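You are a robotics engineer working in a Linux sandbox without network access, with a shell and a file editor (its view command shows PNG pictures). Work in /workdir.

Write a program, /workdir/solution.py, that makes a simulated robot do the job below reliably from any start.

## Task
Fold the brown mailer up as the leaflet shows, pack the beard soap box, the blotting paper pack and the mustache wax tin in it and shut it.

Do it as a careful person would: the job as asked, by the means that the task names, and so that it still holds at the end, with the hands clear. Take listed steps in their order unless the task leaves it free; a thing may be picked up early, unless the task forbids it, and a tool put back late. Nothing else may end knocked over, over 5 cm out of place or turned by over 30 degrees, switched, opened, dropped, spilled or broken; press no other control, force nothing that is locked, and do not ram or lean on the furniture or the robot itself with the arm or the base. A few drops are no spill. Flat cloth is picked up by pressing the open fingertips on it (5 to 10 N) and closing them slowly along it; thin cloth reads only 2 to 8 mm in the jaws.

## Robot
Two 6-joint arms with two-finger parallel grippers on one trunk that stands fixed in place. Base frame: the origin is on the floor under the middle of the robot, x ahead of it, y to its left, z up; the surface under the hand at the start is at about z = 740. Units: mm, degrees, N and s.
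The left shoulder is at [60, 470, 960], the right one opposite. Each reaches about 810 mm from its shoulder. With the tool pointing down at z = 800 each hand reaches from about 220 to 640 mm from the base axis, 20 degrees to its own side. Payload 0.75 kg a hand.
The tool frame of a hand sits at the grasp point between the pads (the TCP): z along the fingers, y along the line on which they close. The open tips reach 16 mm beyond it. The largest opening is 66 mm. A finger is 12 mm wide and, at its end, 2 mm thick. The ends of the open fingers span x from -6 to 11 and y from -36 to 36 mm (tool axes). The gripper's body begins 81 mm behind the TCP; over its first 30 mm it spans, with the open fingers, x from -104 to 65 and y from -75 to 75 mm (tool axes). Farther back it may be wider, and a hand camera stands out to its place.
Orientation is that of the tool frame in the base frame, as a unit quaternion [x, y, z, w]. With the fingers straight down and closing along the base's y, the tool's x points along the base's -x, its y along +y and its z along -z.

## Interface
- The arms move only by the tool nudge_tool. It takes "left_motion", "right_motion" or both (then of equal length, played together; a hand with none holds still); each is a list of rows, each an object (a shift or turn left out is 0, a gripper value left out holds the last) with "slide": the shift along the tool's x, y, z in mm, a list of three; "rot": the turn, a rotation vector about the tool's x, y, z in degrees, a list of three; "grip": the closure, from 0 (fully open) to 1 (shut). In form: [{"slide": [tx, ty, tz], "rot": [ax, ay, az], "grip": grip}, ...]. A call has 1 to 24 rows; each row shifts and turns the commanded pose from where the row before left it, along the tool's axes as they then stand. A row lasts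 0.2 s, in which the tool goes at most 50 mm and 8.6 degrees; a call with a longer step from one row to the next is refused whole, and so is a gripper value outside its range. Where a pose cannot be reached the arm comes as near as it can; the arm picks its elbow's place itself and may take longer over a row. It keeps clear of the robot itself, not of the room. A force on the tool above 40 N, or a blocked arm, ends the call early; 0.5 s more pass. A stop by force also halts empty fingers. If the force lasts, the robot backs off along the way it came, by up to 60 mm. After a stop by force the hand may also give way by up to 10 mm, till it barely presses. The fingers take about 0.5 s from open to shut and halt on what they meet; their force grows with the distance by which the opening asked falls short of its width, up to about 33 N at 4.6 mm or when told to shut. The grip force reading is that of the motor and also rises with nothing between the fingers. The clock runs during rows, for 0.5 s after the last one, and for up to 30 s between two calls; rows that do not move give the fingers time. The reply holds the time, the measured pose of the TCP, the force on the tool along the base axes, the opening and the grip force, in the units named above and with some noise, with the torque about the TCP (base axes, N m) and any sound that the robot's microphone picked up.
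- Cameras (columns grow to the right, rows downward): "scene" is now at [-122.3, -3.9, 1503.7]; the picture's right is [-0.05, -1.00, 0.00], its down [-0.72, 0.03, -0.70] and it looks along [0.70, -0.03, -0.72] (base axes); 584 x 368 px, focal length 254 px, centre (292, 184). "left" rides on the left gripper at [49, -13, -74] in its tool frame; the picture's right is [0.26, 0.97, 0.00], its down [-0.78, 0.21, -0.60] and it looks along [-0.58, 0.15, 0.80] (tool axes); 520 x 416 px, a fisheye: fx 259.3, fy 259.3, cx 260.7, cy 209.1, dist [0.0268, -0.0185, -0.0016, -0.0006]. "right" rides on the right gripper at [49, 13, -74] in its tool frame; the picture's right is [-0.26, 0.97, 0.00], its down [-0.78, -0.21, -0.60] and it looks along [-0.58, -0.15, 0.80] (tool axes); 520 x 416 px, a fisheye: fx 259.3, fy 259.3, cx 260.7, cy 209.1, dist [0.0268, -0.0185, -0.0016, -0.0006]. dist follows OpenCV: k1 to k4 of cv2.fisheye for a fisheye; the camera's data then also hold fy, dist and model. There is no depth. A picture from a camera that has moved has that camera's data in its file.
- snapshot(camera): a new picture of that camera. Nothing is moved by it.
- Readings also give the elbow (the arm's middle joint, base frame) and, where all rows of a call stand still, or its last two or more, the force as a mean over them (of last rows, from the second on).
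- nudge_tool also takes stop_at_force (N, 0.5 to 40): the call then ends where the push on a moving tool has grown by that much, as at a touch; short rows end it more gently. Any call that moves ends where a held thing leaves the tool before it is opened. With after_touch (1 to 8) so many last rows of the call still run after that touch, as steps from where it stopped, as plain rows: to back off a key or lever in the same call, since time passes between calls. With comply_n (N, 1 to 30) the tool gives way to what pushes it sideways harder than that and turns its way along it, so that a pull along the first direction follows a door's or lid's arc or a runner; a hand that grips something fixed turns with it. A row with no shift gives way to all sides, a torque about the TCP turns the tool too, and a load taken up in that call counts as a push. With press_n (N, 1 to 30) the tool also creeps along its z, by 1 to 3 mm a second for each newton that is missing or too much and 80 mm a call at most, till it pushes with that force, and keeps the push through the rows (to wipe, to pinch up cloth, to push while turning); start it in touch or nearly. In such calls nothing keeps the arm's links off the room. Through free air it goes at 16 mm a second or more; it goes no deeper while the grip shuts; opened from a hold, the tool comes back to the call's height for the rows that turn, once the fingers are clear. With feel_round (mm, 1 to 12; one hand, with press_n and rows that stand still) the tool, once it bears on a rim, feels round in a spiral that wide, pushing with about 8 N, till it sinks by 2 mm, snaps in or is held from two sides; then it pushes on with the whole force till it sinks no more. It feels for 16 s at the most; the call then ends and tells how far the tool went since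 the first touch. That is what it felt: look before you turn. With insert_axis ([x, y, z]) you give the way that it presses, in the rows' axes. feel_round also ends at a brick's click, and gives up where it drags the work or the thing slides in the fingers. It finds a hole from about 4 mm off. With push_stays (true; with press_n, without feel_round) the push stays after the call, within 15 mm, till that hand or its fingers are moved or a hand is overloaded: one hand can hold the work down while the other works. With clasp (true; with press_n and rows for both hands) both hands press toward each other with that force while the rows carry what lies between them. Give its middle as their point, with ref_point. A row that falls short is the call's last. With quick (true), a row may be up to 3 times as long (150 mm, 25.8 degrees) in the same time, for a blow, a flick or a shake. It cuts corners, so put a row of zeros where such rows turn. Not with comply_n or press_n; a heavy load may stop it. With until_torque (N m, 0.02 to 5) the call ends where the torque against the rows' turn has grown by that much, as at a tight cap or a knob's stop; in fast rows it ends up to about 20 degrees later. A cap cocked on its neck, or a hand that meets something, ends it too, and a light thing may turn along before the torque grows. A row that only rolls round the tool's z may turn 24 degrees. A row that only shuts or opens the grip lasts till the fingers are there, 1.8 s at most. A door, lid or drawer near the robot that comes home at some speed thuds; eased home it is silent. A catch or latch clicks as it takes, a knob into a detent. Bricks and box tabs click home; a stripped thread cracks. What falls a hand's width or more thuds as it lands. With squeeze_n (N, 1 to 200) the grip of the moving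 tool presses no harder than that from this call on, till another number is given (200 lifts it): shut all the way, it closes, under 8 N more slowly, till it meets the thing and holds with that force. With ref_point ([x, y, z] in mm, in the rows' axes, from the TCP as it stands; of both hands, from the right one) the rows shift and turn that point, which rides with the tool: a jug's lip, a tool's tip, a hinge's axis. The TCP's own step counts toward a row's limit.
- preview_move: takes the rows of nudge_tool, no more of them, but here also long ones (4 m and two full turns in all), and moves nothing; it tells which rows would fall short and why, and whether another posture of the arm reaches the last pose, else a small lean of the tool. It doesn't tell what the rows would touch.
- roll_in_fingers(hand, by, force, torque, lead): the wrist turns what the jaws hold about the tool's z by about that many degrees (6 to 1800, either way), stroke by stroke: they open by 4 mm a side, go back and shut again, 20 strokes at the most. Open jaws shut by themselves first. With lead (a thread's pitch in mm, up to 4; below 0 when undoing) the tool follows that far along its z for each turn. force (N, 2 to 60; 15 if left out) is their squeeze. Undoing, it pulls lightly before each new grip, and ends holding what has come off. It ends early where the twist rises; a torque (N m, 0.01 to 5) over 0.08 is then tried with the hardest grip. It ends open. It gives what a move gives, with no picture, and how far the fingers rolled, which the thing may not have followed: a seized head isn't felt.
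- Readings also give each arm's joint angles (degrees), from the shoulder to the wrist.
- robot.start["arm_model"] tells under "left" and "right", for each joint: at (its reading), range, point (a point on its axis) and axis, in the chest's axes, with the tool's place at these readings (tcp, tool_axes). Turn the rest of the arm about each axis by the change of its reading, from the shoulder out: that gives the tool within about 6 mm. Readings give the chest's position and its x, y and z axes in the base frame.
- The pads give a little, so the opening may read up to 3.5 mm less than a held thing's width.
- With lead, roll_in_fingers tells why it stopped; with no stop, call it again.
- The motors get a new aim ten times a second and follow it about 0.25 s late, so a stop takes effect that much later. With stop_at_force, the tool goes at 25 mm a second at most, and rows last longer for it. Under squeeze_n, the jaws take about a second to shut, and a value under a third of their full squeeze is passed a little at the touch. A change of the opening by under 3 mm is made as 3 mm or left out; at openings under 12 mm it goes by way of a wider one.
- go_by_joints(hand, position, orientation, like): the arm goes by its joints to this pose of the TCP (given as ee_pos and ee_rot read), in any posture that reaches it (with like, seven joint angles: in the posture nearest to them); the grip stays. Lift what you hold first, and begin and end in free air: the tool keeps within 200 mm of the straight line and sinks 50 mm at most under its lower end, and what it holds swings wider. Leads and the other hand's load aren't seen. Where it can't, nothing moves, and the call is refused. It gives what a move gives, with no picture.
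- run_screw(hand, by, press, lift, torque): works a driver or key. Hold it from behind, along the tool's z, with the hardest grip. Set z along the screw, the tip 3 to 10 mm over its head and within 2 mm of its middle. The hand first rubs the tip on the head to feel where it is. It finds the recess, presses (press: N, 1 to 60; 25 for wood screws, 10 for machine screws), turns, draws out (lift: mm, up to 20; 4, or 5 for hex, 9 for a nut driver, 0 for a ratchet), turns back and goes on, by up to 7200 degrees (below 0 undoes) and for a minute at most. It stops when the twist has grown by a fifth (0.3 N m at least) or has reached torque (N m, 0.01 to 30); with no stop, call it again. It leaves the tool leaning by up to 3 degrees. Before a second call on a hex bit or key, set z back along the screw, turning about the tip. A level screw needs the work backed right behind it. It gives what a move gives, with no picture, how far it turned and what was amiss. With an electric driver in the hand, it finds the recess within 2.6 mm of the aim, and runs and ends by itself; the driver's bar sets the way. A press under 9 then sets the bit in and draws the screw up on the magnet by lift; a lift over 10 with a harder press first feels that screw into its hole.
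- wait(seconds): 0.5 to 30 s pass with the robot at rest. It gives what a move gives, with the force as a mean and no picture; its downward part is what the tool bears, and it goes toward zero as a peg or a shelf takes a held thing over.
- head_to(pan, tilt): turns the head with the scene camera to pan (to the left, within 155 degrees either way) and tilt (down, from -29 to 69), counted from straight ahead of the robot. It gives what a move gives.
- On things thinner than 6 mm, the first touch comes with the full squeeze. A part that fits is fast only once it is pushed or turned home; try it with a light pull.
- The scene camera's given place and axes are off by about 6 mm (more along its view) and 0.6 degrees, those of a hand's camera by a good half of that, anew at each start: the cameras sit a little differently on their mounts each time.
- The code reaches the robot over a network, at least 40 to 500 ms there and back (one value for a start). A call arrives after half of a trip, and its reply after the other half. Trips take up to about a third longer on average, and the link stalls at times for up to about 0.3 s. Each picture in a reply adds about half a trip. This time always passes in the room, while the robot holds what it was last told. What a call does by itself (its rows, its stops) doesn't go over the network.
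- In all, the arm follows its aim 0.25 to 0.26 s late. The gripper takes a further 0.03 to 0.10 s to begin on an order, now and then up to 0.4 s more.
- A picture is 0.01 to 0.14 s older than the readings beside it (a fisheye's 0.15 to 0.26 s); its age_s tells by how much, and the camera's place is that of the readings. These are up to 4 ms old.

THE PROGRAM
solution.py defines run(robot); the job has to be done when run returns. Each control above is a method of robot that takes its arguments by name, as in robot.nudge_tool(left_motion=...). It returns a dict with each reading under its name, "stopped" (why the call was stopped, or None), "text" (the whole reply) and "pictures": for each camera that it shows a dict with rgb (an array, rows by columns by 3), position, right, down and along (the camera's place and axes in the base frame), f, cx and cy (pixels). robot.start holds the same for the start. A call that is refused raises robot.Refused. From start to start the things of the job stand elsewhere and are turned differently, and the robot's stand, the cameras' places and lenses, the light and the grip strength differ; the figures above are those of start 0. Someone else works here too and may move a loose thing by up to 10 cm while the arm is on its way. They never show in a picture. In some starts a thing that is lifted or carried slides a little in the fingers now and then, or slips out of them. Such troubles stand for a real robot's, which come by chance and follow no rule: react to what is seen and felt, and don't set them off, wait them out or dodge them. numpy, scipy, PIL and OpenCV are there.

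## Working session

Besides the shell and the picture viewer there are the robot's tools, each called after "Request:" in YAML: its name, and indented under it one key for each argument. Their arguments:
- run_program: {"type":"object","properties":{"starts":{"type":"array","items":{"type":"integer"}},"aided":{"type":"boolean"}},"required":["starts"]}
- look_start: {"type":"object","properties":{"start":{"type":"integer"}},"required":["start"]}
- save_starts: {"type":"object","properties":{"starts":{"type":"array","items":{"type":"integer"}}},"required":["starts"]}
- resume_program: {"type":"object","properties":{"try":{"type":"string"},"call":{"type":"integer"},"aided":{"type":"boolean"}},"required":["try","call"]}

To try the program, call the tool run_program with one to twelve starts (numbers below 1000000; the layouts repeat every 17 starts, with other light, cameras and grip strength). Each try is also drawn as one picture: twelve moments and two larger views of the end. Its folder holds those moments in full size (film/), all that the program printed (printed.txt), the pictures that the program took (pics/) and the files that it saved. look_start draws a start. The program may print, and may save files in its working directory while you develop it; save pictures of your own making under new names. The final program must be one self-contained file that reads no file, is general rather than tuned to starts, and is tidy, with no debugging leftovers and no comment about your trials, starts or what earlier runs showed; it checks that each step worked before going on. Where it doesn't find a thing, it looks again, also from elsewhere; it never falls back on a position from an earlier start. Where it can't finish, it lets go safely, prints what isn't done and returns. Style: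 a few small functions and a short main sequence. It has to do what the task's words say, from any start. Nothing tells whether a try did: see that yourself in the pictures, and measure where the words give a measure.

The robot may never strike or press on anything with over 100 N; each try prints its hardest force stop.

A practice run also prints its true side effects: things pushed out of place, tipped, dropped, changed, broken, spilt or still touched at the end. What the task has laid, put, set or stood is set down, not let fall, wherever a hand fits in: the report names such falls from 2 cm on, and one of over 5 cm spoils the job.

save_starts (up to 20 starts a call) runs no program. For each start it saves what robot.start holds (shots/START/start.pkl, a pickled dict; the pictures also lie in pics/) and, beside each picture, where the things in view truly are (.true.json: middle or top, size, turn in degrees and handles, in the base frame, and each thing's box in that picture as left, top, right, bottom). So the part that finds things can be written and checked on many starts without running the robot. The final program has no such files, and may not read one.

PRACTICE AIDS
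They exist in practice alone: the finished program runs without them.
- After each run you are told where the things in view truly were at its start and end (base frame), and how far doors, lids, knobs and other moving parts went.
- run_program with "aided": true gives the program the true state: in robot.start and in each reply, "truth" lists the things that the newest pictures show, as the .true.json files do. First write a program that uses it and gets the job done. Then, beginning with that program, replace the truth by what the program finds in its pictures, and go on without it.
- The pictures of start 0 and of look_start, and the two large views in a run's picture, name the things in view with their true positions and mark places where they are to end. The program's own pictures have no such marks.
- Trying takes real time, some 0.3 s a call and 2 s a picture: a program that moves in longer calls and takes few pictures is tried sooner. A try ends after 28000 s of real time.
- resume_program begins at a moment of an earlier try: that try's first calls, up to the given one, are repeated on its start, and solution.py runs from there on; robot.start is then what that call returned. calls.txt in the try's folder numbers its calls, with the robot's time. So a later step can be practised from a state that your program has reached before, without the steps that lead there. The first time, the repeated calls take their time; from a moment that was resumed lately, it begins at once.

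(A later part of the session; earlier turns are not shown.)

```bash
mkdir -p /workdir/dev && cd /workdir && cat > dev/lib0.py <<'EOF'
import numpy as np, pickle, json, cv2
from scipy.spatial.transform import Rotation as Rot
def ray(p,u,v):
    x=(u-p['cx'])/p['f']; y=(v-p['cy'])/p.get('fy',p['f'])
    if p.get('model')=='fisheye':
        x,y=cv2.fisheye.undistortPoints(np.array([[[x,y]]],float),np.eye(3),np.array(p['dist'],float))[0,0]
    return np.array(p['along'])+x*np.array(p['right'])+y*np.array(p['down'])
def hit(p,u,v,z=740):
    r=ray(p,u,v); o=np.array(p['position']); return o+r*(z-o[2])/r[2]
EOF
python3 -c "
import sys; sys.path.insert(0,'dev')
from lib0 import *
s=pickle.load(open('shots/0/start.pkl','rb')); p=s['pictures']['scene']
for uv in [(203,179),(270,178),(32,301),(467,268),(403,143),(110,147)]: print(hit(p,*uv))
print(hit(p,195,104,960))
"
cat > solution.py <<'EOF'
import numpy as np, json, pickle
from scipy.spatial.transform import Rotation as Rot
def down(yaw=0,pitch=0):
    return Rot.from_euler('z',yaw,degrees=True)*Rot.from_euler('y',-pitch,degrees=True)*Rot.from_quat([0,1,0,0])
def run(robot):
    print([m for m in dir(robot) if not m.startswith('_')])
    r=robot.go_by_joints(hand='right',position=[350,-330,1000],orientation=down().as_quat().tolist())
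    print(r['text'], r.keys())
    r=robot.head_to(pan=3,tilt=40)
    print(r['text'], r['pictures'].keys())
    r=robot.snapshot(camera='scene')
    print(r.keys(), r['text'])
    for pos,pit in [([560,80,930],40),([620,150,950],40),([620,30,950],40),([620,-60,950],40),([620,150,860],40),([620,30,860],40),([620,-60,860],40)]:
        try:
            r=robot.go_by_joints(hand='left',position=pos,orientation=down(0,pit).as_quat().tolist())
            print(r['text'])
            r=robot.snapshot(camera='left')
        except robot.Refused as e: print(e)
    r=robot.nudge_tool(left_motion=[{'slide':[0,0,-20]}]*3)
    print(r['text'], r.keys(), r['pictures'].keys())
EOF
```

```text
[667.24294252 340.11677624 740.        ]
[659.76705696  53.60942683 740.        ]
[182.47887418 736.36430388 740.        ]
[ 221.22279463 -576.86962691  740.        ]
[ 877.75570729 -605.20600024  740.        ]
[913.83835204 838.62306535 740.        ]
[906.15946161 366.03475447 960.        ]
```

```bash
cd /workdir && sed -i 's/\[(\[560,80,930\],40).*\]:/[([520,130,930],40),([620,240,980],40),([620,130,980],40),([620,20,980],40),([600,240,880],40),([600,130,880],40),([600,20,880],40)]:/' solution.py && grep "for pos" solution.py
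```

```text
    for pos,pit in [([520,130,930],40),([620,240,980],40),([620,130,980],40),([620,20,980],40),([600,240,880],40),([600,130,880],40),([600,20,880],40)]:
```

Request:
run_program:
  starts: [0]

```text
start 0: the program ran to its end; ended at 19 s after 16 calls; force stops 0; side effects: none; picture: runs/003_start0/film.png
truly, at the start (base frame, mm): brown mailer middle [321.0, 63.0, 741.0], turned -73.0 degrees; beard soap box middle [294.0, 372.0, 750.0], turned -165.0 degrees; brown mailer inside top [324.0, 64.0, 743.0], turned -73.0 degrees; blotting paper pack middle [563.0, 300.0, 749.0], turned 128.0 degrees; mustache wax tin middle [278.0, -214.0, 749.0], turned -14.0 degrees; brown mailer right outer wall middle [358.0, -57.0, 741.0], turned to -0.0 degrees (shut 90.0, open 0.0); brown mailer right wall top middle [368.0, -90.0, 741.0], turned to 0.0 degrees (shut 90.0, open 0.0); brown mailer right front ear middle [272.0, -72.0, 741.0], turned to -0.0 degrees (shut 90.0, open 0.0); brown mailer right back ear middle [437.0, -21.0, 741.0], turned to 0.0 degrees (shut 90.0, open 0.0); brown mailer right inner wall middle [378.0, -123.0, 741.0], turned to 0.0 degrees (shut 90.0, open 0.0); brown mailer front wall middle [237.0, 37.0, 741.0], turned to 0.0 degrees (shut 90.0, open 0.0); brown mailer back wall middle [405.0, 89.0, 741.0], turned to -0.0 degrees (shut 90.0, open 0.0); brown mailer right lid wing middle [519.0, 14.0, 741.0], turned to 0.0 degrees (shut 90.0, open 0.0); brown mailer lid middle [487.0, 114.0, 741.0], turned to -0.0 degrees (shut 90.0, open 0.0); brown mailer left outer wall middle [284.0, 182.0, 741.0], turned to -0.0 degrees (shut 90.0, open 0.0); brown mailer left lid wing middle [457.0, 215.0, 741.0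], turned to 0.0 degrees (shut 90.0, open 0.0)
truly, at the end (base frame, mm): brown mailer middle [321.0, 63.0, 741.0], turned -73.0 degrees; beard soap box middle [294.0, 372.0, 750.0], turned -165.0 degrees; brown mailer inside top [324.0, 64.0, 743.0], turned -73.0 degrees; blotting paper pack middle [563.0, 300.0, 749.0], turned 128.0 degrees; mustache wax tin middle [278.0, -214.0, 749.0], turned -14.0 degrees; brown mailer tuck flap middle [566.0, 139.0, 741.0], turned to -0.0 degrees (shut 90.0, open 0.0); brown mailer lid middle [487.0, 114.0, 741.0], turned to -0.0 degrees (shut 90.0, open 0.0); leaflet middle [740.0, 121.0, 873.0], turned -90.0 degrees; brown mailer right lid wing middle [519.0, 14.0, 741.0], turned to 0.0 degrees (shut 90.0, open 0.0); brown mailer left lid wing middle [457.0, 215.0, 741.0], turned to 0.0 degrees (shut 90.0, open 0.0); brown mailer back wall middle [405.0, 89.0, 741.0], turned to -0.0 degrees (shut 90.0, open 0.0); brown mailer right back ear middle [437.0, -21.0, 741.0], turned to 0.0 degrees (shut 90.0, open 0.0); brown mailer left back ear middle [369.0, 198.0, 741.0], turned to 0.0 degrees (shut 90.0, open 0.0); brown mailer right outer wall middle [358.0, -57.0, 741.0], turned to -0.0 degrees (shut 90.0, open 0.0); brown mailer left outer wall middle [284.0, 182.0, 741.0], turned to -0.0 degrees (shut 90.0, open 0.0); brown mailer right inner wall middle [378.0, -123.0, 741.0], turned to 0.0 degrees (shut 90.0, open 0.0)
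truly, parts that move: brown mailer right outer wall turns from 90 (shut) to 0 (open) degrees: -0 at the start, -0 to -0 on the way, -0 at the end; brown mailer right wall top turns from 90 (shut) to 0 (open) degrees: 0 at the start, 0 to 0 on the way, 0 at the end; brown mailer right front ear turns from 90 (shut) to 0 (open) degrees: -0 at the start, -0 to -0 on the way, -0 at the end; brown mailer right back ear turns from 90 (shut) to 0 (open) degrees: 0 at the start, 0 to 0 on the way, 0 at the end; brown mailer right inner wall turns from 90 (shut) to 0 (open) degrees: 0 at the start, 0 to 0 on the way, 0 at the end; brown mailer front wall turns from 90 (shut) to 0 (open) degrees: 0 at the start, 0 to 0 on the way, 0 at the end; brown mailer back wall turns from 90 (shut) to 0 (open) degrees: -0 at the start, -0 to -0 on the way, -0 at the end; brown mailer right lid wing turns from 90 (shut) to 0 (open) degrees: 0 at the start, 0 to 0 on the way, 0 at the end
66.0
left_grip_force: 0.0
left_joint angles: [29.3, 34.6, 0.0, 87.2, -39.0, 30.3, 58.2]
left_elbow: [251.0, 362.0, 1173.0]
right_ee_pos: [349.2, -330.3, 992.9]
right_ee_rot: [0.0, 1.0, -0.006, -0.012]
right_ft_force: [1.0, 0.3, 0.1]
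right_torque: [-0.07, 0.02, -0.02]
right_finger_gap: 66.0
right_grip_force: 0.1
right_joint angles: [25.8, -4.6, 0.0, 108.4, 0.0, 77.8, 25.7]
right_elbow: [92.0, -454.9, 1264.1]
chest position: [0.0, -0.0, 959.9]
chest axes: [[1.0, 0.0, 0.0], [0.0, 1.0, 0.0], [0.0, 0.0, 1.0]]
head pan, tilt: [3.0, 40.1]
time: 15.8
left_ee_pos: [594.8, 130.1, 869.2]
left_ee_rot: [0.007, 0.942, 0.007, 0.335]
left_ft_force: [-2.7, 2.4, 0.0]
left_torque: [0.02, -0.05, -0.06]
left_finger_gap: 66.0
left_grip_force: 0.1
left_joint angles: [39.9, 44.5, 0.0, 66.7, -36.7, 43.4, 60.4]
left_elbow: [254.1, 307.9, 1132.0]
right_ee_pos: [349.1, -330.4, 992.9]
right_ee_rot: [0.0, 1.0, -0.005, -0.012]
right_ft_force: [1.7, 0.8, -0.5]
right_torque: [-0.05, 0.01, 0.0]
right_finger_gap: 66.0
right_grip_force: 0.2
right_joint angles: [25.8, -4.7, 0.0, 108.4, 0.0, 77.8, 25.7]
right_elbow: [91.1, -454.9, 1263.8]
chest position: [0.0, -0.0, 959.9]
chest axes: [[1.0, 0.0, 0.0], [0.0, 1.0, 0.0], [0.0, 0.0, 1.0]]
head pan, tilt: [3.0, 40.1]
it found no way there; nothing moved
time: 18.4
left_ee_pos: [559.8, 131.1, 902.5]
left_ee_rot: [0.005, 0.944, 0.011, 0.329]
left_ft_force: [3.0, -3.6, -1.0]
left_torque: [-0.09, 0.0, -0.01]
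left_finger_gap: 66.0
left_grip_force: 0.1
left_joint angles: [42.4, 36.8, 0.0, 73.7, -36.8, 46.1, 62.2]
left_elbow: [227.9, 317.0, 1164.1]
right_ee_pos: [349.0, -330.4, 993.1]
right_ee_rot: [0.0, 1.0, -0.005, -0.012]
right_ft_force: [0.4, 0.9, 0.0]
right_torque: [-0.04, -0.01, -0.04]
right_finger_gap: 66.0
right_grip_force: 0.2
right_joint angles: [25.8, -4.7, 0.0, 108.4, 0.0, 77.8, 25.7]
right_elbow: [91.1, -454.9, 1263.8]
left joints allow a turn about the tool's z of: [230.0, -110.0]
chest position: [0.0, -0.0, 959.9]
chest axes: [[1.0, 0.0, 0.0], [0.0, 1.0, 0.0], [0.0, 0.0, 1.0]]
head pan, tilt: [3.0, 40.1] dict_keys(['stopped', 'text', 'time', 'left_ee_pos', 'left_ee_rot', 'left_ft_force', 'left_torque', 'left_finger_gap', 'left_grip_force', 'left_joint angles', 'left_elbow', 'right_ee_pos', 'right_ee_rot', 'right_ft_force', 'right_torque', 'right_finger_gap', 'right_grip_force', 'right_joint angles', 'right_elbow', "left joints allow a turn about the tool's z of", 'chest position', 'chest axes', 'head pan, tilt', 'pictures']) dict_keys([])
```

```bash
cd /workdir/runs/003_start0; ls . pics film; head -c 600 printed.txt; grep -E "left_ee_pos|found no" printed.txt; cat calls.txt
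```

```text
.:
calls.txt
film
film.png
pics
printed.txt
solution.py

film:
00_0s.png
01_0s.png
02_4s.png
03_4s.png
04_4s.png
05_11s.png
06_11s.png
07_16s.png
08_16s.png
09_16s.png
10_19s.png
11_19s.png

pics:
000_left.json
000_left.png
000_right.json
000_right.png
000_scene.json
000_scene.png
003_scene.json
003_scene.png
005_left.json
005_left.png
007_left.json
007_left.png
010_left.json
010_left.png
013_left.json
013_left.png
016_left.json
016_left.png
['Refused', 'start']
time: 2.2
left_ee_pos: [390.7, 343.2, 1056.5]
left_ee_rot: [0.001, 1.0, 0.002, -0.007]
left_ft_force: [0.1, -0.2, -0.3]
left_torque: [0.0, 0.03, 0.0]
left_finger_gap: 66.0
left_grip_force: 0.0
left_joint angles: [20.9, -0.5, 0.0, 91.2, 0.1, 90.1, 20.7]
left_elbow: [113.0, 450.1, 1260.1]
right_ee_pos: [350.0, -330.0, 992.8]
right_ee_rot: [0.0, 1.0, -0.006, -0.012]
right_ft_force: [2.4, 1.0, 0.1]
right_torque: [-0.03, 0.05, 0.0]
right_finger_gap: 66.0
right_grip_force: 0.0
right_joint angles: [25.8, -4.4, 0.0, 108.1, 0.0, 77.9, 25.7]
right_elbow: [93.0, -454.1, 1263.8]
chestleft_ee_pos: [390.7, 343.2, 1056.5]
head pan, tilt: [-2.7, 45.8] dict_keys(['stopped', 'text', 'time', 'left_ee_pos', 'left_ee_rot', 'left_ft_force', 'left_torque', 'left_finger_gap', 'left_grip_force', 'left_joint angles', 'left_elbow', 'right_ee_pos', 'right_ee_rot', 'right_ft_force', 'right_torque', 'right_finger_gap', 'right_grip_force', 'right_joint angles', 'right_elbow', 'chest position', 'chest axes', 'head pan, tilt', 'pictures'])
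left_ee_pos: [390.7, 343.2, 1056.6]
left_ee_pos: [515.6, 133.3, 920.8]
left_ee_pos: [617.7, 245.7, 968.4]
left_ee_pos: [616.2, 128.7, 969.0]
it found no way there; nothing moved
left_ee_pos: [596.5, 241.3, 857.3]
left_ee_pos: [594.8, 130.1, 869.2]
it found no way there; nothing moved
left_ee_pos: [559.8, 131.1, 902.5]
head pan, tilt: [3.0, 40.1] dict_keys(['stopped', 'text', 'time', 'left_ee_pos', 'left_ee_rot', 'left_ft_force', 'left_torque', 'left_finger_gap', 'left_grip_force', 'left_joint angles', 'left_elbow', 'right_ee_pos', 'right_ee_rot', 'right_ft_force', 'right_torque', 'right_finger_gap', 'right_grip_force', 'right_joint angles', 'right_elbow', "left joints allow a turn about the tool's z of", 'chest position', 'chest axes', 'head pan, tilt', 'pictures']) dict_keys([])
1 2.2 s go_by_joints
2 3.7 s head_to
3 4.1 s snapshot
4 6.3 s go_by_joints
5 6.7 s snapshot
6 8.4 s go_by_joints
7 8.8 s snapshot
8 10.7 s go_by_joints
9 11.1 s snapshot
10 13.6 s go_by_joints
11 14.0 s snapshot
12 15.8 s go_by_joints
13 16.2 s snapshot
14 18.4 s nudge_tool
```

View /workdir/runs/003_start0/film.png

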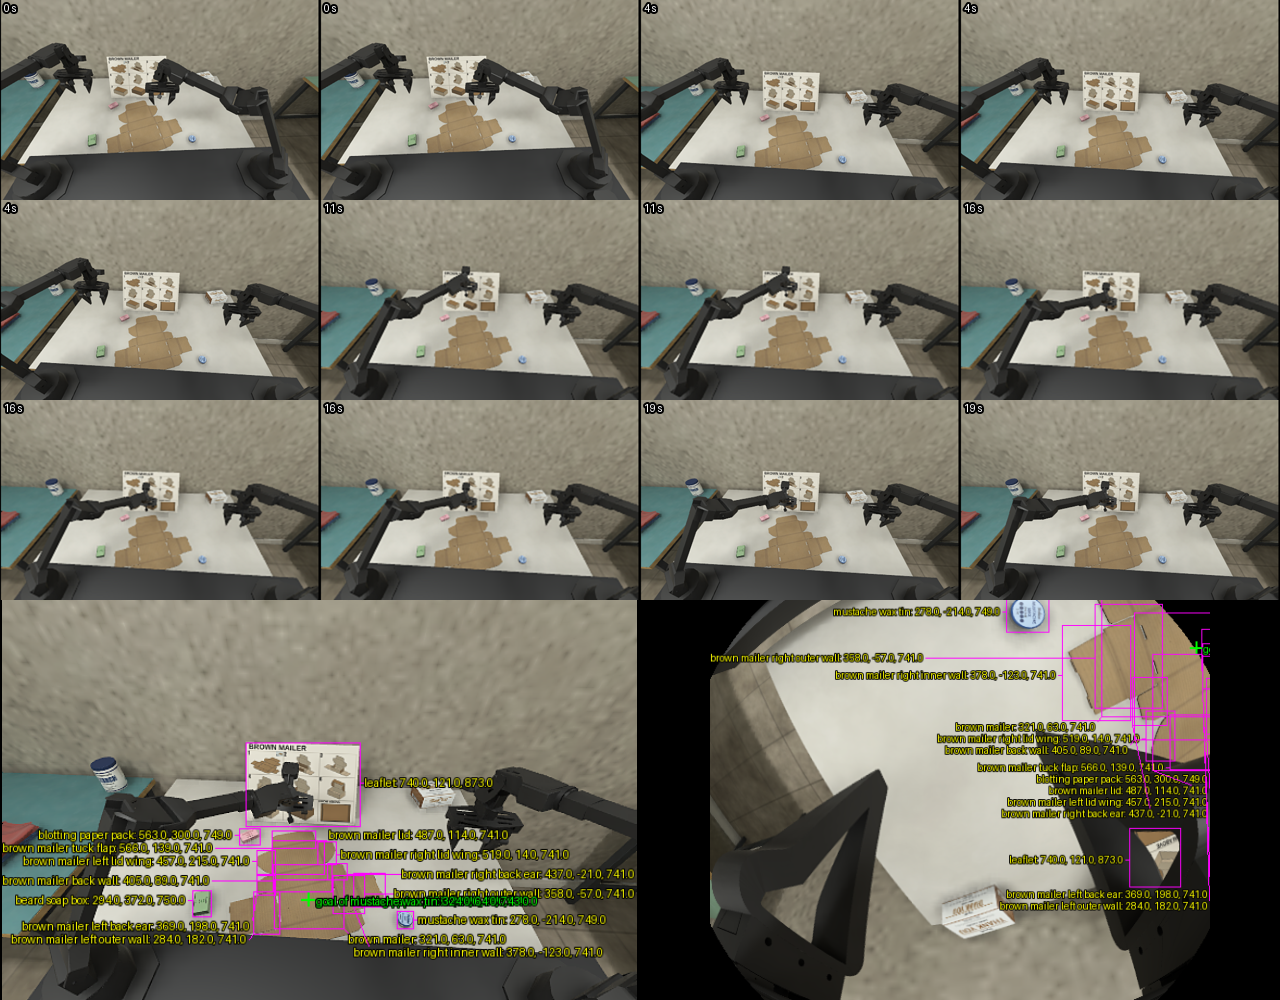

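```bash
cd /workdir/runs/003_start0/pics; python3 -c "
from PIL import Image
m=Image.new('RGB',(1560,1248*1))
for j,n in enumerate(['007','010','013','016']):
    im=Image.open(n+'_left.png').rotate(180).resize((780,624),Image.LANCZOS); m.paste(im,((j%2)*780,(j//2)*624))
m.save('/tmp/a.png')"
```

```text
(no output)
```

View /tmp/a.png

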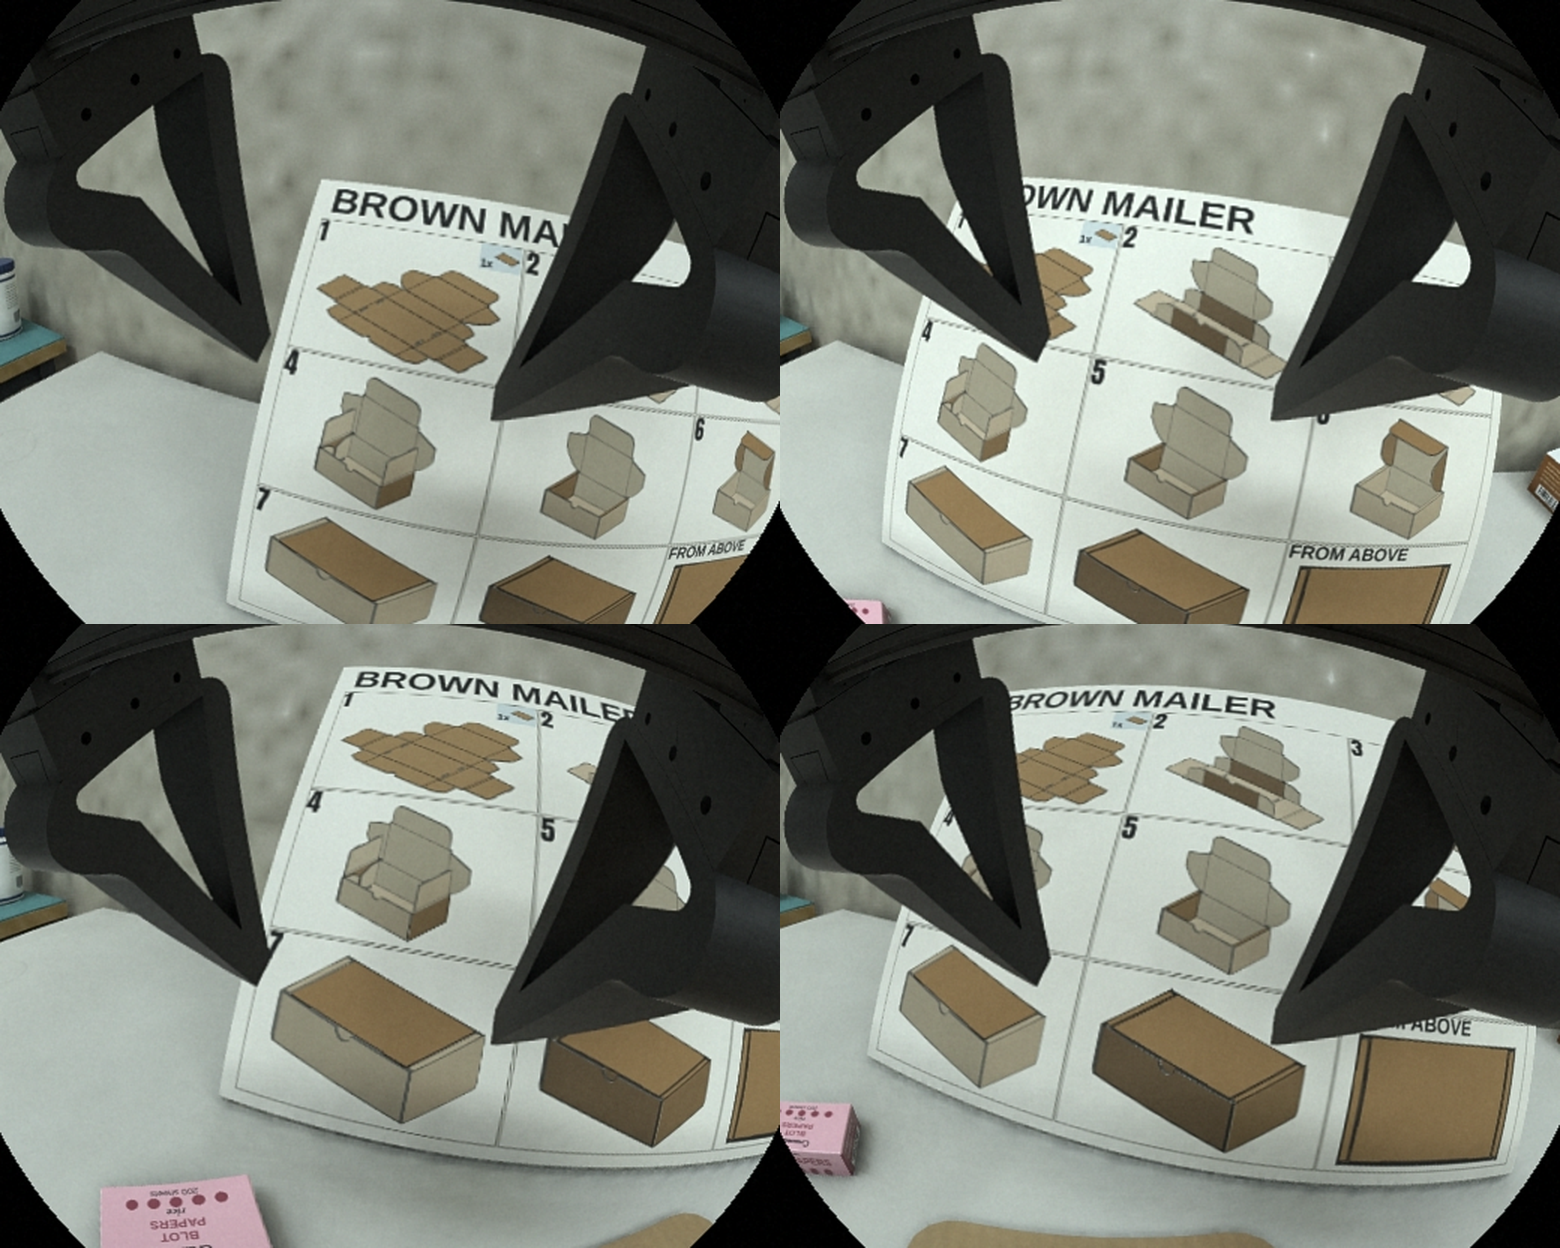

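```bash
cd /workdir; cat > solution.py <<'EOF'
import numpy as np, json, pickle
from scipy.spatial.transform import Rotation as Rot
def down(yaw=0,pitch=0,roll=0):
    return Rot.from_euler('z',yaw,degrees=True)*Rot.from_euler('y',-pitch,degrees=True)*Rot.from_euler('x',roll,degrees=True)*Rot.from_quat([0,1,0,0])
LOG=[]
def run(robot):
    def show(tag,r,h):
        print(tag,r['time'],r[h+'_ee_pos'],r[h+'_ee_rot'],r[h+'_ft_force'],r[h+'_joint angles'],r['stopped'])
    r=robot.go_by_joints(hand='right',position=[350,-330,1000],orientation=down().as_quat().tolist())
    r=robot.head_to(pan=3,tilt=55)
    LOG.append(('scene',robot.snapshot(camera='scene')))
    r=robot.go_by_joints(hand='left',position=[330,100,900],orientation=down().as_quat().tolist()); show('go',r,'left')
    for k in range(3):
        r=robot.nudge_tool(left_motion=[{'slide':[0,0,0]}]); show('zero',r,'left')
    for ax in (2,0,1):
        for d in [4]*5+[-4]*10+[4]*5:
            s=[0,0,0]; s[ax]=d
            r=robot.nudge_tool(left_motion=[{'slide':s}]); show(str(s),r,'left')
    for h,sg in (('left',1),('right',-1)):
        for pos,y,p,ro in [([330,70,900],0,-30,0),([420,100,900],0,-30,0),([300,70,860],0,0,0),([280,170,820],0,-30,0),([330,-50,820],0,-30,0),([470,110,830],0,-30,0),([320,60,820],0,-30,0),([320,60,850],-90*sg,0,0),([320,60,850],-90*sg,30,0),([320,60,850],90*sg,0,0),([320,60,850],-45*sg,0,0),([320,60,850],0,0,-30*sg)]:
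            try:
                r=robot.go_by_joints(hand=h,position=pos,orientation=down(y,p,ro).as_quat().tolist())
                show(str((pos,y,p,ro)),r,h)
                robot.wait(seconds=0.5)
                LOG.append((h,robot.snapshot(camera=h)))
            except robot.Refused as e: print(pos,y,p,ro,e)
        r=robot.go_by_joints(hand=h,position=[350,330*sg,1000],orientation=down().as_quat().tolist())
    pickle.dump(LOG,open('log.pkl','wb'))
EOF
```

```text
(no output)
```

Request:
run_program:
  starts: [0]

```text
start 0: the program ran to its end; ended at 158 s after 127 calls; force stops 0; side effects: none; picture: runs/004_start0/film.png
truly, at the start (base frame, mm): brown mailer middle [321.0, 63.0, 741.0], turned -73.0 degrees; beard soap box middle [294.0, 372.0, 750.0], turned -165.0 degrees; brown mailer inside top [324.0, 64.0, 743.0], turned -73.0 degrees; blotting paper pack middle [563.0, 300.0, 749.0], turned 128.0 degrees; mustache wax tin middle [278.0, -214.0, 749.0], turned -14.0 degrees; brown mailer right outer wall middle [358.0, -57.0, 741.0], turned to -0.0 degrees (shut 90.0, open 0.0); brown mailer right wall top middle [368.0, -90.0, 741.0], turned to 0.0 degrees (shut 90.0, open 0.0); brown mailer right front ear middle [272.0, -72.0, 741.0], turned to -0.0 degrees (shut 90.0, open 0.0); brown mailer right back ear middle [437.0, -21.0, 741.0], turned to 0.0 degrees (shut 90.0, open 0.0); brown mailer right inner wall middle [378.0, -123.0, 741.0], turned to 0.0 degrees (shut 90.0, open 0.0); brown mailer front wall middle [237.0, 37.0, 741.0], turned to 0.0 degrees (shut 90.0, open 0.0); brown mailer back wall middle [405.0, 89.0, 741.0], turned to -0.0 degrees (shut 90.0, open 0.0); brown mailer right lid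 wing middle [519.0, 14.0, 741.0], turned to 0.0 degrees (shut 90.0, open 0.0); brown mailer lid middle [487.0, 114.0, 741.0], turned to -0.0 degrees (shut 90.0, open 0.0); brown mailer left outer wall middle [284.0, 182.0, 741.0], turned to -0.0 degrees (shut 90.0, open 0.0); brown mailer left lid wing middle [457.0, 215.0, 741.0], turned to 0.0 degrees (shut 90.0, open 0.0)
truly, at the end (base frame, mm): brown mailer middle [321.0, 63.0, 741.0], turned -73.0 degrees; beard soap box middle [294.0, 372.0, 750.0], turned -165.0 degrees; brown mailer inside top [324.0, 64.0, 743.0], turned -73.0 degrees; blotting paper pack middle [563.0, 300.0, 749.0], turned 128.0 degrees; mustache wax tin middle [278.0, -214.0, 749.0], turned -14.0 degrees; brown mailer left inner wall middle [263.0, 248.0, 741.0], turned to 0.0 degrees (shut 90.0, open 0.0); brown mailer left back ear middle [369.0, 198.0, 741.0], turned to 0.0 degrees (shut 90.0, open 0.0); brown mailer left wall top middle [273.0, 216.0, 741.0], turned to 0.0 degrees (shut 90.0, open 0.0); brown mailer left lid wing middle [457.0, 215.0, 741.0], turned to 0.0 degrees (shut 90.0, open 0.0); brown mailer left outer wall middle [284.0, 182.0, 741.0], turned to -0.0 degrees (shut 90.0, open 0.0); brown mailer right inner wall middle [378.0, -123.0, 741.0], turned to 0.0 degrees (shut 90.0, open 0.0); brown mailer left front ear middle [204.0, 147.0, 741.0], turned to -0.0 degrees (shut 90.0, open 0.0); brown mailer right wall top middle [368.0, -90.0, 741.0], turned to 0.0 degrees (shut 90.0, open 0.0); brown mailer back wall middle [405.0, 89.0, 741.0], turned to -0.0 degrees (shut 90.0, open 0.0); brown mailer lid middle [487.0, 114.0, 741.0], turned to -0.0 degrees (shut 90.0, open 0.0); brown mailer right front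 ear middle [272.0, -72.0, 741.0], turned to -0.0 degrees (shut 90.0, open 0.0)
truly, parts that move: brown mailer right outer wall turns from 90 (shut) to 0 (open) degrees: -0 at the start, -0 to -0 on the way, -0 at the end; brown mailer right wall top turns from 90 (shut) to 0 (open) degrees: 0 at the start, 0 to 0 on the way, 0 at the end; brown mailer right front ear turns from 90 (shut) to 0 (open) degrees: -0 at the start, -0 to -0 on the way, -0 at the end; brown mailer right back ear turns from 90 (shut) to 0 (open) degrees: 0 at the start, 0 to 0 on the way, 0 at the end; brown mailer right inner wall turns from 90 (shut) to 0 (open) degrees: 0 at the start, 0 to 0 on the way, 0 at the end; brown mailer front wall turns from 90 (shut) to 0 (open) degrees: 0 at the start, 0 to 0 on the way, 0 at the end; brown mailer back wall turns from 90 (shut) to 0 (open) degrees: -0 at the start, -0 to -0 on the way, -0 at the end; brown mailer right lid wing turns from 90 (shut) to 0 (open) degrees: 0 at the start, 0 to 0 on the way, 0 at the end
, -30, 0) 90.6 [281.2, 169.9, 818.3] [0.0, 0.966, 0.004, -0.257] [0.0, -0.1, 1.3] [43.3, 32.0, 0.0, 97.7, 20.3, 74.3, 33.4] None
[330, -50, 820] 0 -30 0 it found no way there; nothing moved
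[470, 110, 830] 0 -30 0 it found no way there; nothing moved
([320, 60, 820], 0, -30, 0) 95.2 [318.3, 64.1, 813.6] [-0.003, 0.965, 0.006, -0.263] [-2.9, 3.2, 1.0] [48.6, 50.3, 0.0, 63.3, 21.9, 88.3, 43.9] None
([320, 60, 850], -90, 0, 0) 99.4 [318.2, 64.8, 833.5] [0.705, 0.709, 0.004, -0.017] [1.8, -3.2, -1.6] [57.5, 35.1, 0.0, 82.3, 0.0, 64.6, -32.2] None
([320, 60, 850], -90, 30, 0) 103.3 [316.0, 62.8, 834.8] [0.686, 0.686, -0.18, 0.163] [2.1, -2.6, -1.3] [50.2, 25.0, 0.0, 105.8, 35.7, 33.1, -67.4] None
([320, 60, 850], 90, 0, 0) 109.2 [318.7, 64.7, 843.6] [0.708, -0.706, -0.008, -0.001] [-1.8, 3.5, 0.3] [57.4, 33.6, 0.0, 82.9, 0.2, 64.5, 147.3] None
([320, 60, 850], -45, 0, 0) 114.1 [318.0, 63.8, 843.8] [0.38, 0.925, 0.004, -0.006] [0.0, 1.0, 0.5] [57.6, 33.6, 0.0, 82.8, 0.0, 64.5, 12.8] None
([320, 60, 850], 0, 0, -30) 118.0 [316.4, 62.4, 834.4] [0.004, 0.97, -0.244, -0.011] [2.1, -2.4, -0.9] [50.1, 25.0, 0.0, 105.9, 36.3, 32.9, 21.6] None
[330, 70, 900] 0 -30 0 it found no way there; nothing moved
[420, 100, 900] 0 -30 0 it found no way there; nothing moved
([300, 70, 860], 0, 0, 0) 125.6 [297.5, 67.8, 851.6] [-0.003, 1.0, -0.008, -0.006] [-2.9, -5.7, -0.7] [66.1, 61.3, 0.0, 28.9, 0.3, 91.0, 65.7] None
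[280, 170, 820] 0 -30 0 it found no way there; nothing moved
([330, -50, 820], 0, -30, 0) 129.7 [329.2, -55.1, 799.3] [0.008, 0.963, -0.017, -0.267] [3.0, 4.1, -1.7] [48.5, 55.8, 0.0, 55.4, 21.6, 91.6, 45.6] None
[470, 110, 830] 0 -30 0 it found no way there; nothing moved
[320, 60, 820] 0 -30 0 it found no way there; nothing moved
([320, 60, 850], 90, 0, 0) 134.6 [318.2, 56.8, 841.0] [-0.705, 0.71, -0.003, -0.011] [-2.1, -5.1, -0.3] [63.9, 61.1, 0.0, 31.1, 0.1, 89.1, -25.8] None
([320, 60, 850], 90, 30, 0) 138.8 [316.3, 55.9, 826.7] [-0.686, 0.688, 0.176, 0.161] [2.5, 4.3, -0.7] [59.0, 41.1, 0.0, 77.5, 23.3, 40.3, -46.0] None
([320, 60, 850], -90, 0, 0) 144.5 [319.1, 56.9, 841.7] [0.707, 0.708, -0.01, 0.003] [-2.6, -5.4, 0.9] [63.8, 61.0, 0.0, 31.4, 0.1, 88.7, 153.6] None
([320, 60, 850], 45, 0, 0) 149.4 [319.6, 56.4, 840.7] [-0.38, 0.925, -0.008, -0.008] [-2.9, -4.3, -0.4] [63.8, 61.4, 0.0, 30.8, -0.1, 89.2, 19.1] None
([320, 60, 850], 0, 0, 30) 153.5 [316.6, 55.0, 827.2] [-0.001, 0.971, 0.24, -0.011] [2.6, 4.5, -0.6] [58.9, 40.9, 0.0, 77.7, 23.7, 40.2, 43.3] None
```

```bash
cd /workdir; d=$(ls -d runs/* | tail -1); ls $d; cat $d/printed.txt
```

```text
calls.txt
film
film.png
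log.pkl
pics
printed.txt
solution.py
go 6.1 [325.7, 103.9, 894.4] [0.005, 1.0, 0.007, -0.006] [-2.3, 2.9, -1.2] [54.0, 24.5, 0.0, 87.8, 0.1, 68.7, 53.4] None
zero 7.2 [327.2, 103.0, 893.8] [0.003, 1.0, 0.007, -0.006] [-2.2, 2.0, -0.3] [53.9, 24.8, 0.0, 87.5, 0.1, 68.7, 53.5] None
zero 8.4 [327.4, 102.9, 893.9] [0.003, 1.0, 0.006, -0.006] [-2.3, 1.7, 0.0] [53.9, 24.8, 0.0, 87.5, 0.1, 68.8, 53.5] None
zero 9.5 [327.5, 102.8, 893.9] [0.003, 1.0, 0.006, -0.006] [-0.8, 2.1, 0.7] [53.9, 24.8, 0.0, 87.4, 0.2, 68.8, 53.5] None
[0, 0, 4] 10.6 [327.9, 102.3, 892.1] [0.003, 1.0, 0.006, -0.006] [-0.8, 0.9, 0.5] [53.9, 25.1, 0.0, 87.4, 0.2, 68.5, 53.5] None
[0, 0, 4] 11.8 [328.9, 100.9, 889.3] [0.003, 1.0, 0.003, -0.003] [-0.5, 0.3, 0.9] [53.9, 25.4, 0.0, 87.5, 0.2, 67.8, 53.5] None
[0, 0, 4] 12.9 [328.7, 100.9, 885.8] [0.003, 1.0, 0.003, -0.003] [-0.7, -0.9, 1.9] [53.9, 25.6, 0.0, 87.8, 0.2, 67.2, 53.5] None
[0, 0, 4] 14.1 [329.1, 100.9, 881.3] [0.003, 1.0, 0.003, -0.003] [-0.3, -0.1, 1.4] [53.9, 26.0, 0.0, 88.1, 0.2, 66.5, 53.5] None
[0, 0, 4] 15.2 [329.4, 100.6, 877.9] [0.003, 1.0, 0.003, -0.003] [0.1, -0.6, 1.5] [53.9, 26.3, 0.0, 88.4, 0.2, 65.9, 53.5] None
[0, 0, -4] 16.3 [328.7, 101.3, 877.7] [0.002, 1.0, 0.004, -0.005] [-0.9, 0.6, -0.8] [53.9, 26.3, 0.0, 88.4, 0.2, 66.1, 53.5] None
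[0, 0, -4] 17.4 [327.3, 102.9, 877.7] [0.002, 1.0, 0.009, -0.008] [0.1, 0.8, -0.3] [53.9, 26.3, 0.0, 88.4, 0.2, 66.7, 53.5] None
[0, 0, -4] 18.6 [326.2, 104.7, 877.9] [0.002, 1.0, 0.013, -0.011] [0.2, 0.9, -1.1] [53.9, 26.3, 0.0, 88.4, 0.2, 67.3, 53.5] None
[0, 0, -4] 19.7 [326.5, 104.5, 880.6] [0.002, 1.0, 0.014, -0.012] [-0.9, 0.4, -1.0] [53.9, 26.3, 0.0, 87.8, 0.2, 68.1, 53.5] None
[0, 0, -4] 20.8 [326.3, 104.5, 882.4] [0.002, 1.0, 0.017, -0.013] [-0.5, 0.8, -1.9] [53.8, 26.2, 0.0, 87.5, 0.2, 68.7, 53.5] None
[0, 0, -4] 22.0 [326.3, 104.5, 884.9] [0.002, 1.0, 0.017, -0.014] [0.5, 0.3, -1.6] [53.8, 26.1, 0.0, 87.2, 0.2, 69.3, 53.5] None
[0, 0, -4] 23.1 [326.3, 104.8, 888.3] [0.002, 1.0, 0.017, -0.015] [-0.1, -0.4, -1.9] [53.8, 25.9, 0.0, 86.9, 0.2, 69.8, 53.5] None
[0, 0, -4] 24.2 [326.6, 104.2, 892.6] [0.002, 1.0, 0.017, -0.015] [0.2, -0.9, -1.3] [53.8, 25.7, 0.0, 86.3, 0.2, 70.7, 53.5] None
[0, 0, -4] 25.4 [326.5, 104.0, 896.5] [0.002, 1.0, 0.017, -0.015] [0.1, 0.0, -1.5] [53.8, 25.4, 0.0, 85.9, 0.2, 71.3, 53.5] None
[0, 0, -4] 26.5 [327.0, 103.7, 900.8] [0.002, 1.0, 0.017, -0.015] [0.9, -1.0, -1.7] [53.8, 25.2, 0.0, 85.4, 0.2, 72.0, 53.5] None
[0, 0, 4] 27.6 [327.8, 102.6, 901.1] [0.002, 1.0, 0.015, -0.012] [2.0, -2.9, -0.6] [53.8, 25.2, 0.0, 85.4, 0.2, 71.7, 53.5] None
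[0, 0, 4] 28.7 [328.6, 101.5, 900.3] [0.002, 1.0, 0.011, -0.01] [1.4, -2.5, -0.4] [53.8, 25.2, 0.0, 85.5, 0.2, 71.0, 53.5] None
[0, 0, 4] 29.9 [328.7, 101.2, 899.1] [0.002, 1.0, 0.01, -0.009] [1.5, -1.8, 0.9] [53.8, 25.2, 0.0, 85.9, 0.2, 70.5, 53.5] None
[0, 0, 4] 31.0 [329.0, 100.7, 897.4] [0.002, 1.0, 0.007, -0.007] [0.8, -1.7, 0.6] [53.8, 25.1, 0.0, 86.2, 0.2, 69.8, 53.5] None
[0, 0, 4] 32.1 [328.9, 101.0, 894.8] [0.002, 1.0, 0.005, -0.006] [1.0, -0.3, 0.5] [53.8, 25.2, 0.0, 86.7, 0.2, 69.1, 53.5] None
[4, 0, 0] 33.2 [327.2, 102.7, 892.0] [0.0, 1.0, 0.008, -0.008] [1.4, -1.9, -0.2] [53.9, 25.2, 0.0, 87.3, 0.2, 68.8, 53.8] None
[4, 0, 0] 34.4 [321.9, 103.3, 887.6] [0.0, 1.0, 0.012, -0.011] [2.1, -2.5, -0.1] [54.4, 25.2, 0.0, 88.2, 0.2, 68.5, 54.2] None
[4, 0, 0] 35.5 [318.4, 103.7, 885.1] [0.0, 1.0, 0.014, -0.012] [2.7, -3.1, -0.1] [54.7, 25.1, 0.0, 88.8, 0.2, 68.3, 54.5] None
[4, 0, 0] 36.6 [313.8, 103.9, 885.7] [0.001, 1.0, 0.014, -0.011] [2.9, -3.4, -1.5] [55.2, 24.6, 0.0, 89.5, 0.2, 68.0, 55.0] None
[4, 0, 0] 37.7 [310.4, 102.9, 885.4] [0.0, 1.0, 0.014, -0.011] [2.2, -3.3, -1.2] [55.6, 24.4, 0.0, 90.0, 0.2, 67.8, 55.5] None
[-4, 0, 0] 38.8 [310.3, 103.0, 885.6] [0.0, 1.0, 0.014, -0.011] [0.2, -0.3, -2.4] [55.6, 24.4, 0.0, 90.0, 0.2, 67.7, 55.5] None
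[-4, 0, 0] 40.0 [314.2, 103.7, 888.1] [0.0, 1.0, 0.012, -0.01] [-0.1, 1.7, -0.6] [55.2, 24.3, 0.0, 89.5, 0.2, 68.0, 55.0] None
[-4, 0, 0] 41.1 [318.5, 103.5, 890.6] [0.0, 1.0, 0.01, -0.009] [-1.7, 1.8, -0.7] [54.7, 24.3, 0.0, 89.0, 0.2, 68.2, 54.6] None
[-4, 0, 0] 42.2 [322.3, 103.4, 893.8] [-0.001, 1.0, 0.007, -0.007] [-1.8, 3.2, -0.4] [54.3, 24.3, 0.0, 88.3, 0.2, 68.5, 54.3] None
[-4, 0, 0] 43.3 [326.1, 102.8, 894.6] [0.0, 1.0, 0.006, -0.006] [-1.5, 1.8, -0.9] [54.0, 24.7, 0.0, 87.6, 0.2, 68.8, 53.9] None
[-4, 0, 0] 44.4 [330.3, 102.9, 894.0] [0.0, 1.0, 0.006, -0.006] [-1.4, 3.4, 0.5] [53.6, 25.1, 0.0, 86.9, 0.2, 69.0, 53.4] None
[-4, 0, 0] 45.6 [333.7, 102.7, 893.4] [0.0, 1.0, 0.006, -0.007] [-1.8, 3.0, -0.6] [53.2, 25.6, 0.0, 86.3, 0.2, 69.2, 53.0] None
[-4, 0, 0] 46.7 [339.0, 102.8, 893.5] [0.0, 1.0, 0.006, -0.006] [-2.4, 2.2, -0.4] [52.7, 26.1, 0.0, 85.4, 0.2, 69.5, 52.6] None
[-4, 0, 0] 47.8 [343.1, 103.0, 893.5] [-0.001, 1.0, 0.006, -0.007] [-1.9, 3.5, 0.9] [52.3, 26.5, 0.0, 84.7, 0.2, 69.8, 52.2] None
[-4, 0, 0] 48.9 [346.8, 103.1, 893.5] [0.0, 1.0, 0.006, -0.007] [-2.7, 3.4, -0.2] [51.9, 27.0, 0.0, 83.9, 0.2, 70.2, 51.8] None
[4, 0, 0] 50.1 [346.9, 102.9, 893.4] [0.0, 1.0, 0.006, -0.007] [0.8, -0.9, -0.4] [51.9, 27.0, 0.0, 83.9, 0.2, 70.2, 51.8] None
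[4, 0, 0] 51.2 [342.3, 102.3, 890.8] [0.0, 1.0, 0.009, -0.009] [1.3, -1.7, 0.9] [52.4, 27.0, 0.0, 84.4, 0.2, 70.0, 52.2] None
[4, 0, 0] 52.3 [337.4, 102.4, 886.9] [0.0, 1.0, 0.012, -0.011] [2.1, -3.5, 0.3] [52.9, 27.0, 0.0, 85.2, 0.2, 69.7, 52.7] None
[4, 0, 0] 53.4 [334.1, 103.3, 884.8] [0.001, 1.0, 0.014, -0.013] [2.5, -3.1, 0.4] [53.2, 26.9, 0.0, 85.8, 0.2, 69.4, 52.9] None
[4, 0, 0] 54.6 [329.9, 103.2, 884.6] [0.001, 1.0, 0.014, -0.012] [2.1, -2.7, -0.9] [53.5, 26.4, 0.0, 86.7, 0.2, 69.0, 53.3] None
[0, 4, 0] 55.7 [327.7, 105.4, 884.8] [0.0, 1.0, 0.014, -0.012] [1.5, -2.6, -0.4] [53.6, 25.9, 0.0, 87.6, 0.2, 68.7, 53.4] None
[0, 4, 0] 56.9 [327.0, 109.0, 884.6] [0.0, 1.0, 0.014, -0.013] [2.8, -4.1, -0.5] [53.4, 25.4, 0.0, 88.5, 0.2, 68.3, 53.2] None
[0, 4, 0] 58.0 [327.5, 113.6, 885.2] [0.0, 1.0, 0.014, -0.012] [2.0, -3.3, -0.4] [53.0, 24.7, 0.0, 89.5, 0.2, 68.0, 52.9] None
[0, 4, 0] 59.1 [327.1, 117.1, 885.8] [0.0, 1.0, 0.013, -0.012] [1.8, -2.9, -1.0] [52.8, 24.1, 0.0, 90.3, 0.2, 67.7, 52.7] None
[0, 4, 0] 60.2 [327.3, 120.9, 885.4] [-0.001, 1.0, 0.014, -0.012] [2.5, -3.4, -0.6] [52.5, 23.6, 0.0, 91.2, 0.2, 67.3, 52.4] None
[0, -4, 0] 61.4 [327.4, 120.6, 886.0] [-0.001, 1.0, 0.013, -0.012] [-0.4, -0.4, -0.7] [52.5, 23.6, 0.0, 91.1, 0.2, 67.4, 52.4] None
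[0, -4, 0] 62.5 [328.0, 116.4, 889.6] [0.0, 1.0, 0.009, -0.009] [-2.0, 1.7, -0.4] [52.7, 23.6, 0.0, 90.4, 0.2, 67.5, 52.6] None
[0, -4, 0] 63.6 [327.6, 112.2, 893.5] [0.0, 1.0, 0.007, -0.006] [-2.3, 2.8, 0.0] [53.1, 23.6, 0.0, 89.6, 0.1, 67.9, 53.0] None
[0, -4, 0] 64.7 [328.0, 108.2, 894.3] [0.0, 1.0, 0.007, -0.005] [-1.4, 2.3, -0.9] [53.4, 24.1, 0.0, 88.5, 0.1, 68.4, 53.3] None
[0, -4, 0] 65.8 [328.6, 104.2, 894.1] [0.0, 1.0, 0.007, -0.005] [-2.4, 2.4, 0.1] [53.7, 24.8, 0.0, 87.5, 0.1, 68.8, 53.6] None
[0, -4, 0] 67.0 [328.8, 100.1, 893.7] [0.0, 1.0, 0.007, -0.005] [-2.0, 2.3, -0.2] [54.0, 25.4, 0.0, 86.6, 0.1, 69.1, 53.9] None
[0, -4, 0] 68.1 [328.6, 96.1, 894.1] [0.0, 1.0, 0.007, -0.005] [-1.1, 2.9, 0.2] [54.3, 25.9, 0.0, 85.6, 0.1, 69.4, 54.2] None
[0, -4, 0] 69.2 [328.1, 92.2, 893.6] [0.0, 1.0, 0.007, -0.005] [-2.3, 3.2, 0.7] [54.6, 26.5, 0.0, 84.7, 0.1, 69.8, 54.5] None
[0, -4, 0] 70.4 [328.1, 87.5, 893.5] [0.001, 1.0, 0.007, -0.005] [-2.7, 2.2, -0.3] [54.9, 27.2, 0.0, 83.6, 0.1, 70.3, 54.8] None
[0, -4, 0] 71.5 [327.8, 83.8, 893.0] [0.0, 1.0, 0.007, -0.005] [-0.7, 2.9, 0.6] [55.3, 27.8, 0.0, 82.7, 0.1, 70.6, 55.1] None
[0, 4, 0] 72.6 [327.1, 84.4, 892.4] [0.0, 1.0, 0.009, -0.006] [1.3, -2.1, 0.9] [55.3, 27.8, 0.0, 82.8, 0.1, 70.6, 55.1] None
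[0, 4, 0] 73.7 [326.8, 89.1, 887.5] [0.0, 1.0, 0.013, -0.01] [1.0, -3.5, -0.5] [55.0, 27.8, 0.0, 83.9, 0.1, 70.2, 54.9] None
[0, 4, 0] 74.9 [326.3, 93.1, 884.5] [0.0, 1.0, 0.016, -0.011] [2.6, -3.6, -1.0] [54.7, 27.6, 0.0, 84.8, 0.1, 69.8, 54.7] None
[0, 4, 0] 76.0 [326.8, 97.1, 884.4] [-0.001, 1.0, 0.015, -0.011] [3.0, -3.2, -1.6] [54.4, 27.0, 0.0, 85.7, 0.1, 69.4, 54.4] None
[0, 4, 0] 77.1 [326.5, 101.3, 885.4] [-0.001, 1.0, 0.015, -0.011] [1.8, -3.4, -1.0] [54.1, 26.3, 0.0, 86.8, 0.1, 69.0, 54.1] None
([330, 70, 900], 0, -30, 0) 78.8 [328.4, 72.9, 892.9] [-0.004, 0.966, 0.01, -0.258] [-2.4, 4.0, -0.5] [47.4, 44.2, 0.0, 58.8, 21.1, 98.5, 46.9] None
([420, 100, 900], 0, -30, 0) 82.6 [418.8, 101.7, 892.3] [-0.005, 0.964, 0.006, -0.266] [-5.2, 3.0, -0.2] [38.7, 61.6, 0.0, 25.8, 20.6, 116.5, 44.6] None
([300, 70, 860], 0, 0, 0) 87.0 [297.9, 73.4, 843.9] [0.001, 1.0, 0.017, -0.011] [2.0, -3.6, -1.3] [59.0, 31.2, 0.0, 87.1, 0.2, 64.0, 58.7] None
([280, 170, 820], 0, -30, 0) 90.6 [281.2, 169.9, 818.3] [0.0, 0.966, 0.004, -0.257] [0.0, -0.1, 1.3] [43.3, 32.0, 0.0, 97.7, 20.3, 74.3, 33.4] None
[330, -50, 820] 0 -30 0 it found no way there; nothing moved
[470, 110, 830] 0 -30 0 it found no way there; nothing moved
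([320, 60, 820], 0, -30, 0) 95.2 [318.3, 64.1, 813.6] [-0.003, 0.965, 0.006, -0.263] [-2.9, 3.2, 1.0] [48.6, 50.3, 0.0, 63.3, 21.9, 88.3, 43.9] None
([320, 60, 850], -90, 0, 0) 99.4 [318.2, 64.8, 833.5] [0.705, 0.709, 0.004, -0.017] [1.8, -3.2, -1.6] [57.5, 35.1, 0.0, 82.3, 0.0, 64.6, -32.2] None
([320, 60, 850], -90, 30, 0) 103.3 [316.0, 62.8, 834.8] [0.686, 0.686, -0.18, 0.163] [2.1, -2.6, -1.3] [50.2, 25.0, 0.0, 105.8, 35.7, 33.1, -67.4] None
([320, 60, 850], 90, 0, 0) 109.2 [318.7, 64.7, 843.6] [0.708, -0.706, -0.008, -0.001] [-1.8, 3.5, 0.3] [57.4, 33.6, 0.0, 82.9, 0.2, 64.5, 147.3] None
([320, 60, 850], -45, 0, 0) 114.1 [318.0, 63.8, 843.8] [0.38, 0.925, 0.004, -0.006] [0.0, 1.0, 0.5] [57.6, 33.6, 0.0, 82.8, 0.0, 64.5, 12.8] None
([320, 60, 850], 0, 0, -30) 118.0 [316.4, 62.4, 834.4] [0.004, 0.97, -0.244, -0.011] [2.1, -2.4, -0.9] [50.1, 25.0, 0.0, 105.9, 36.3, 32.9, 21.6] None
[330, 70, 900] 0 -30 0 it found no way there; nothing moved
[420, 100, 900] 0 -30 0 it found no way there; nothing moved
([300, 70, 860], 0, 0, 0) 125.6 [297.5, 67.8, 851.6] [-0.003, 1.0, -0.008, -0.006] [-2.9, -5.7, -0.7] [66.1, 61.3, 0.0, 28.9, 0.3, 91.0, 65.7] None
[280, 170, 820] 0 -30 0 it found no way there; nothing moved
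([330, -50, 820], 0, -30, 0) 129.7 [329.2, -55.1, 799.3] [0.008, 0.963, -0.017, -0.267] [3.0, 4.1, -1.7] [48.5, 55.8, 0.0, 55.4, 21.6, 91.6, 45.6] None
[470, 110, 830] 0 -30 0 it found no way there; nothing moved
[320, 60, 820] 0 -30 0 it found no way there; nothing moved
([320, 60, 850], 90, 0, 0) 134.6 [318.2, 56.8, 841.0] [-0.705, 0.71, -0.003, -0.011] [-2.1, -5.1, -0.3] [63.9, 61.1, 0.0, 31.1, 0.1, 89.1, -25.8] None
([320, 60, 850], 90, 30, 0) 138.8 [316.3, 55.9, 826.7] [-0.686, 0.688, 0.176, 0.161] [2.5, 4.3, -0.7] [59.0, 41.1, 0.0, 77.5, 23.3, 40.3, -46.0] None
([320, 60, 850], -90, 0, 0) 144.5 [319.1, 56.9, 841.7] [0.707, 0.708, -0.01, 0.003] [-2.6, -5.4, 0.9] [63.8, 61.0, 0.0, 31.4, 0.1, 88.7, 153.6] None
([320, 60, 850], 45, 0, 0) 149.4 [319.6, 56.4, 840.7] [-0.38, 0.925, -0.008, -0.008] [-2.9, -4.3, -0.4] [63.8, 61.4, 0.0, 30.8, -0.1, 89.2, 19.1] None
([320, 60, 850], 0, 0, 30) 153.5 [316.6, 55.0, 827.2] [-0.001, 0.971, 0.24, -0.011] [2.6, 4.5, -0.6] [58.9, 40.9, 0.0, 77.7, 23.7, 40.2, 43.3] None
```

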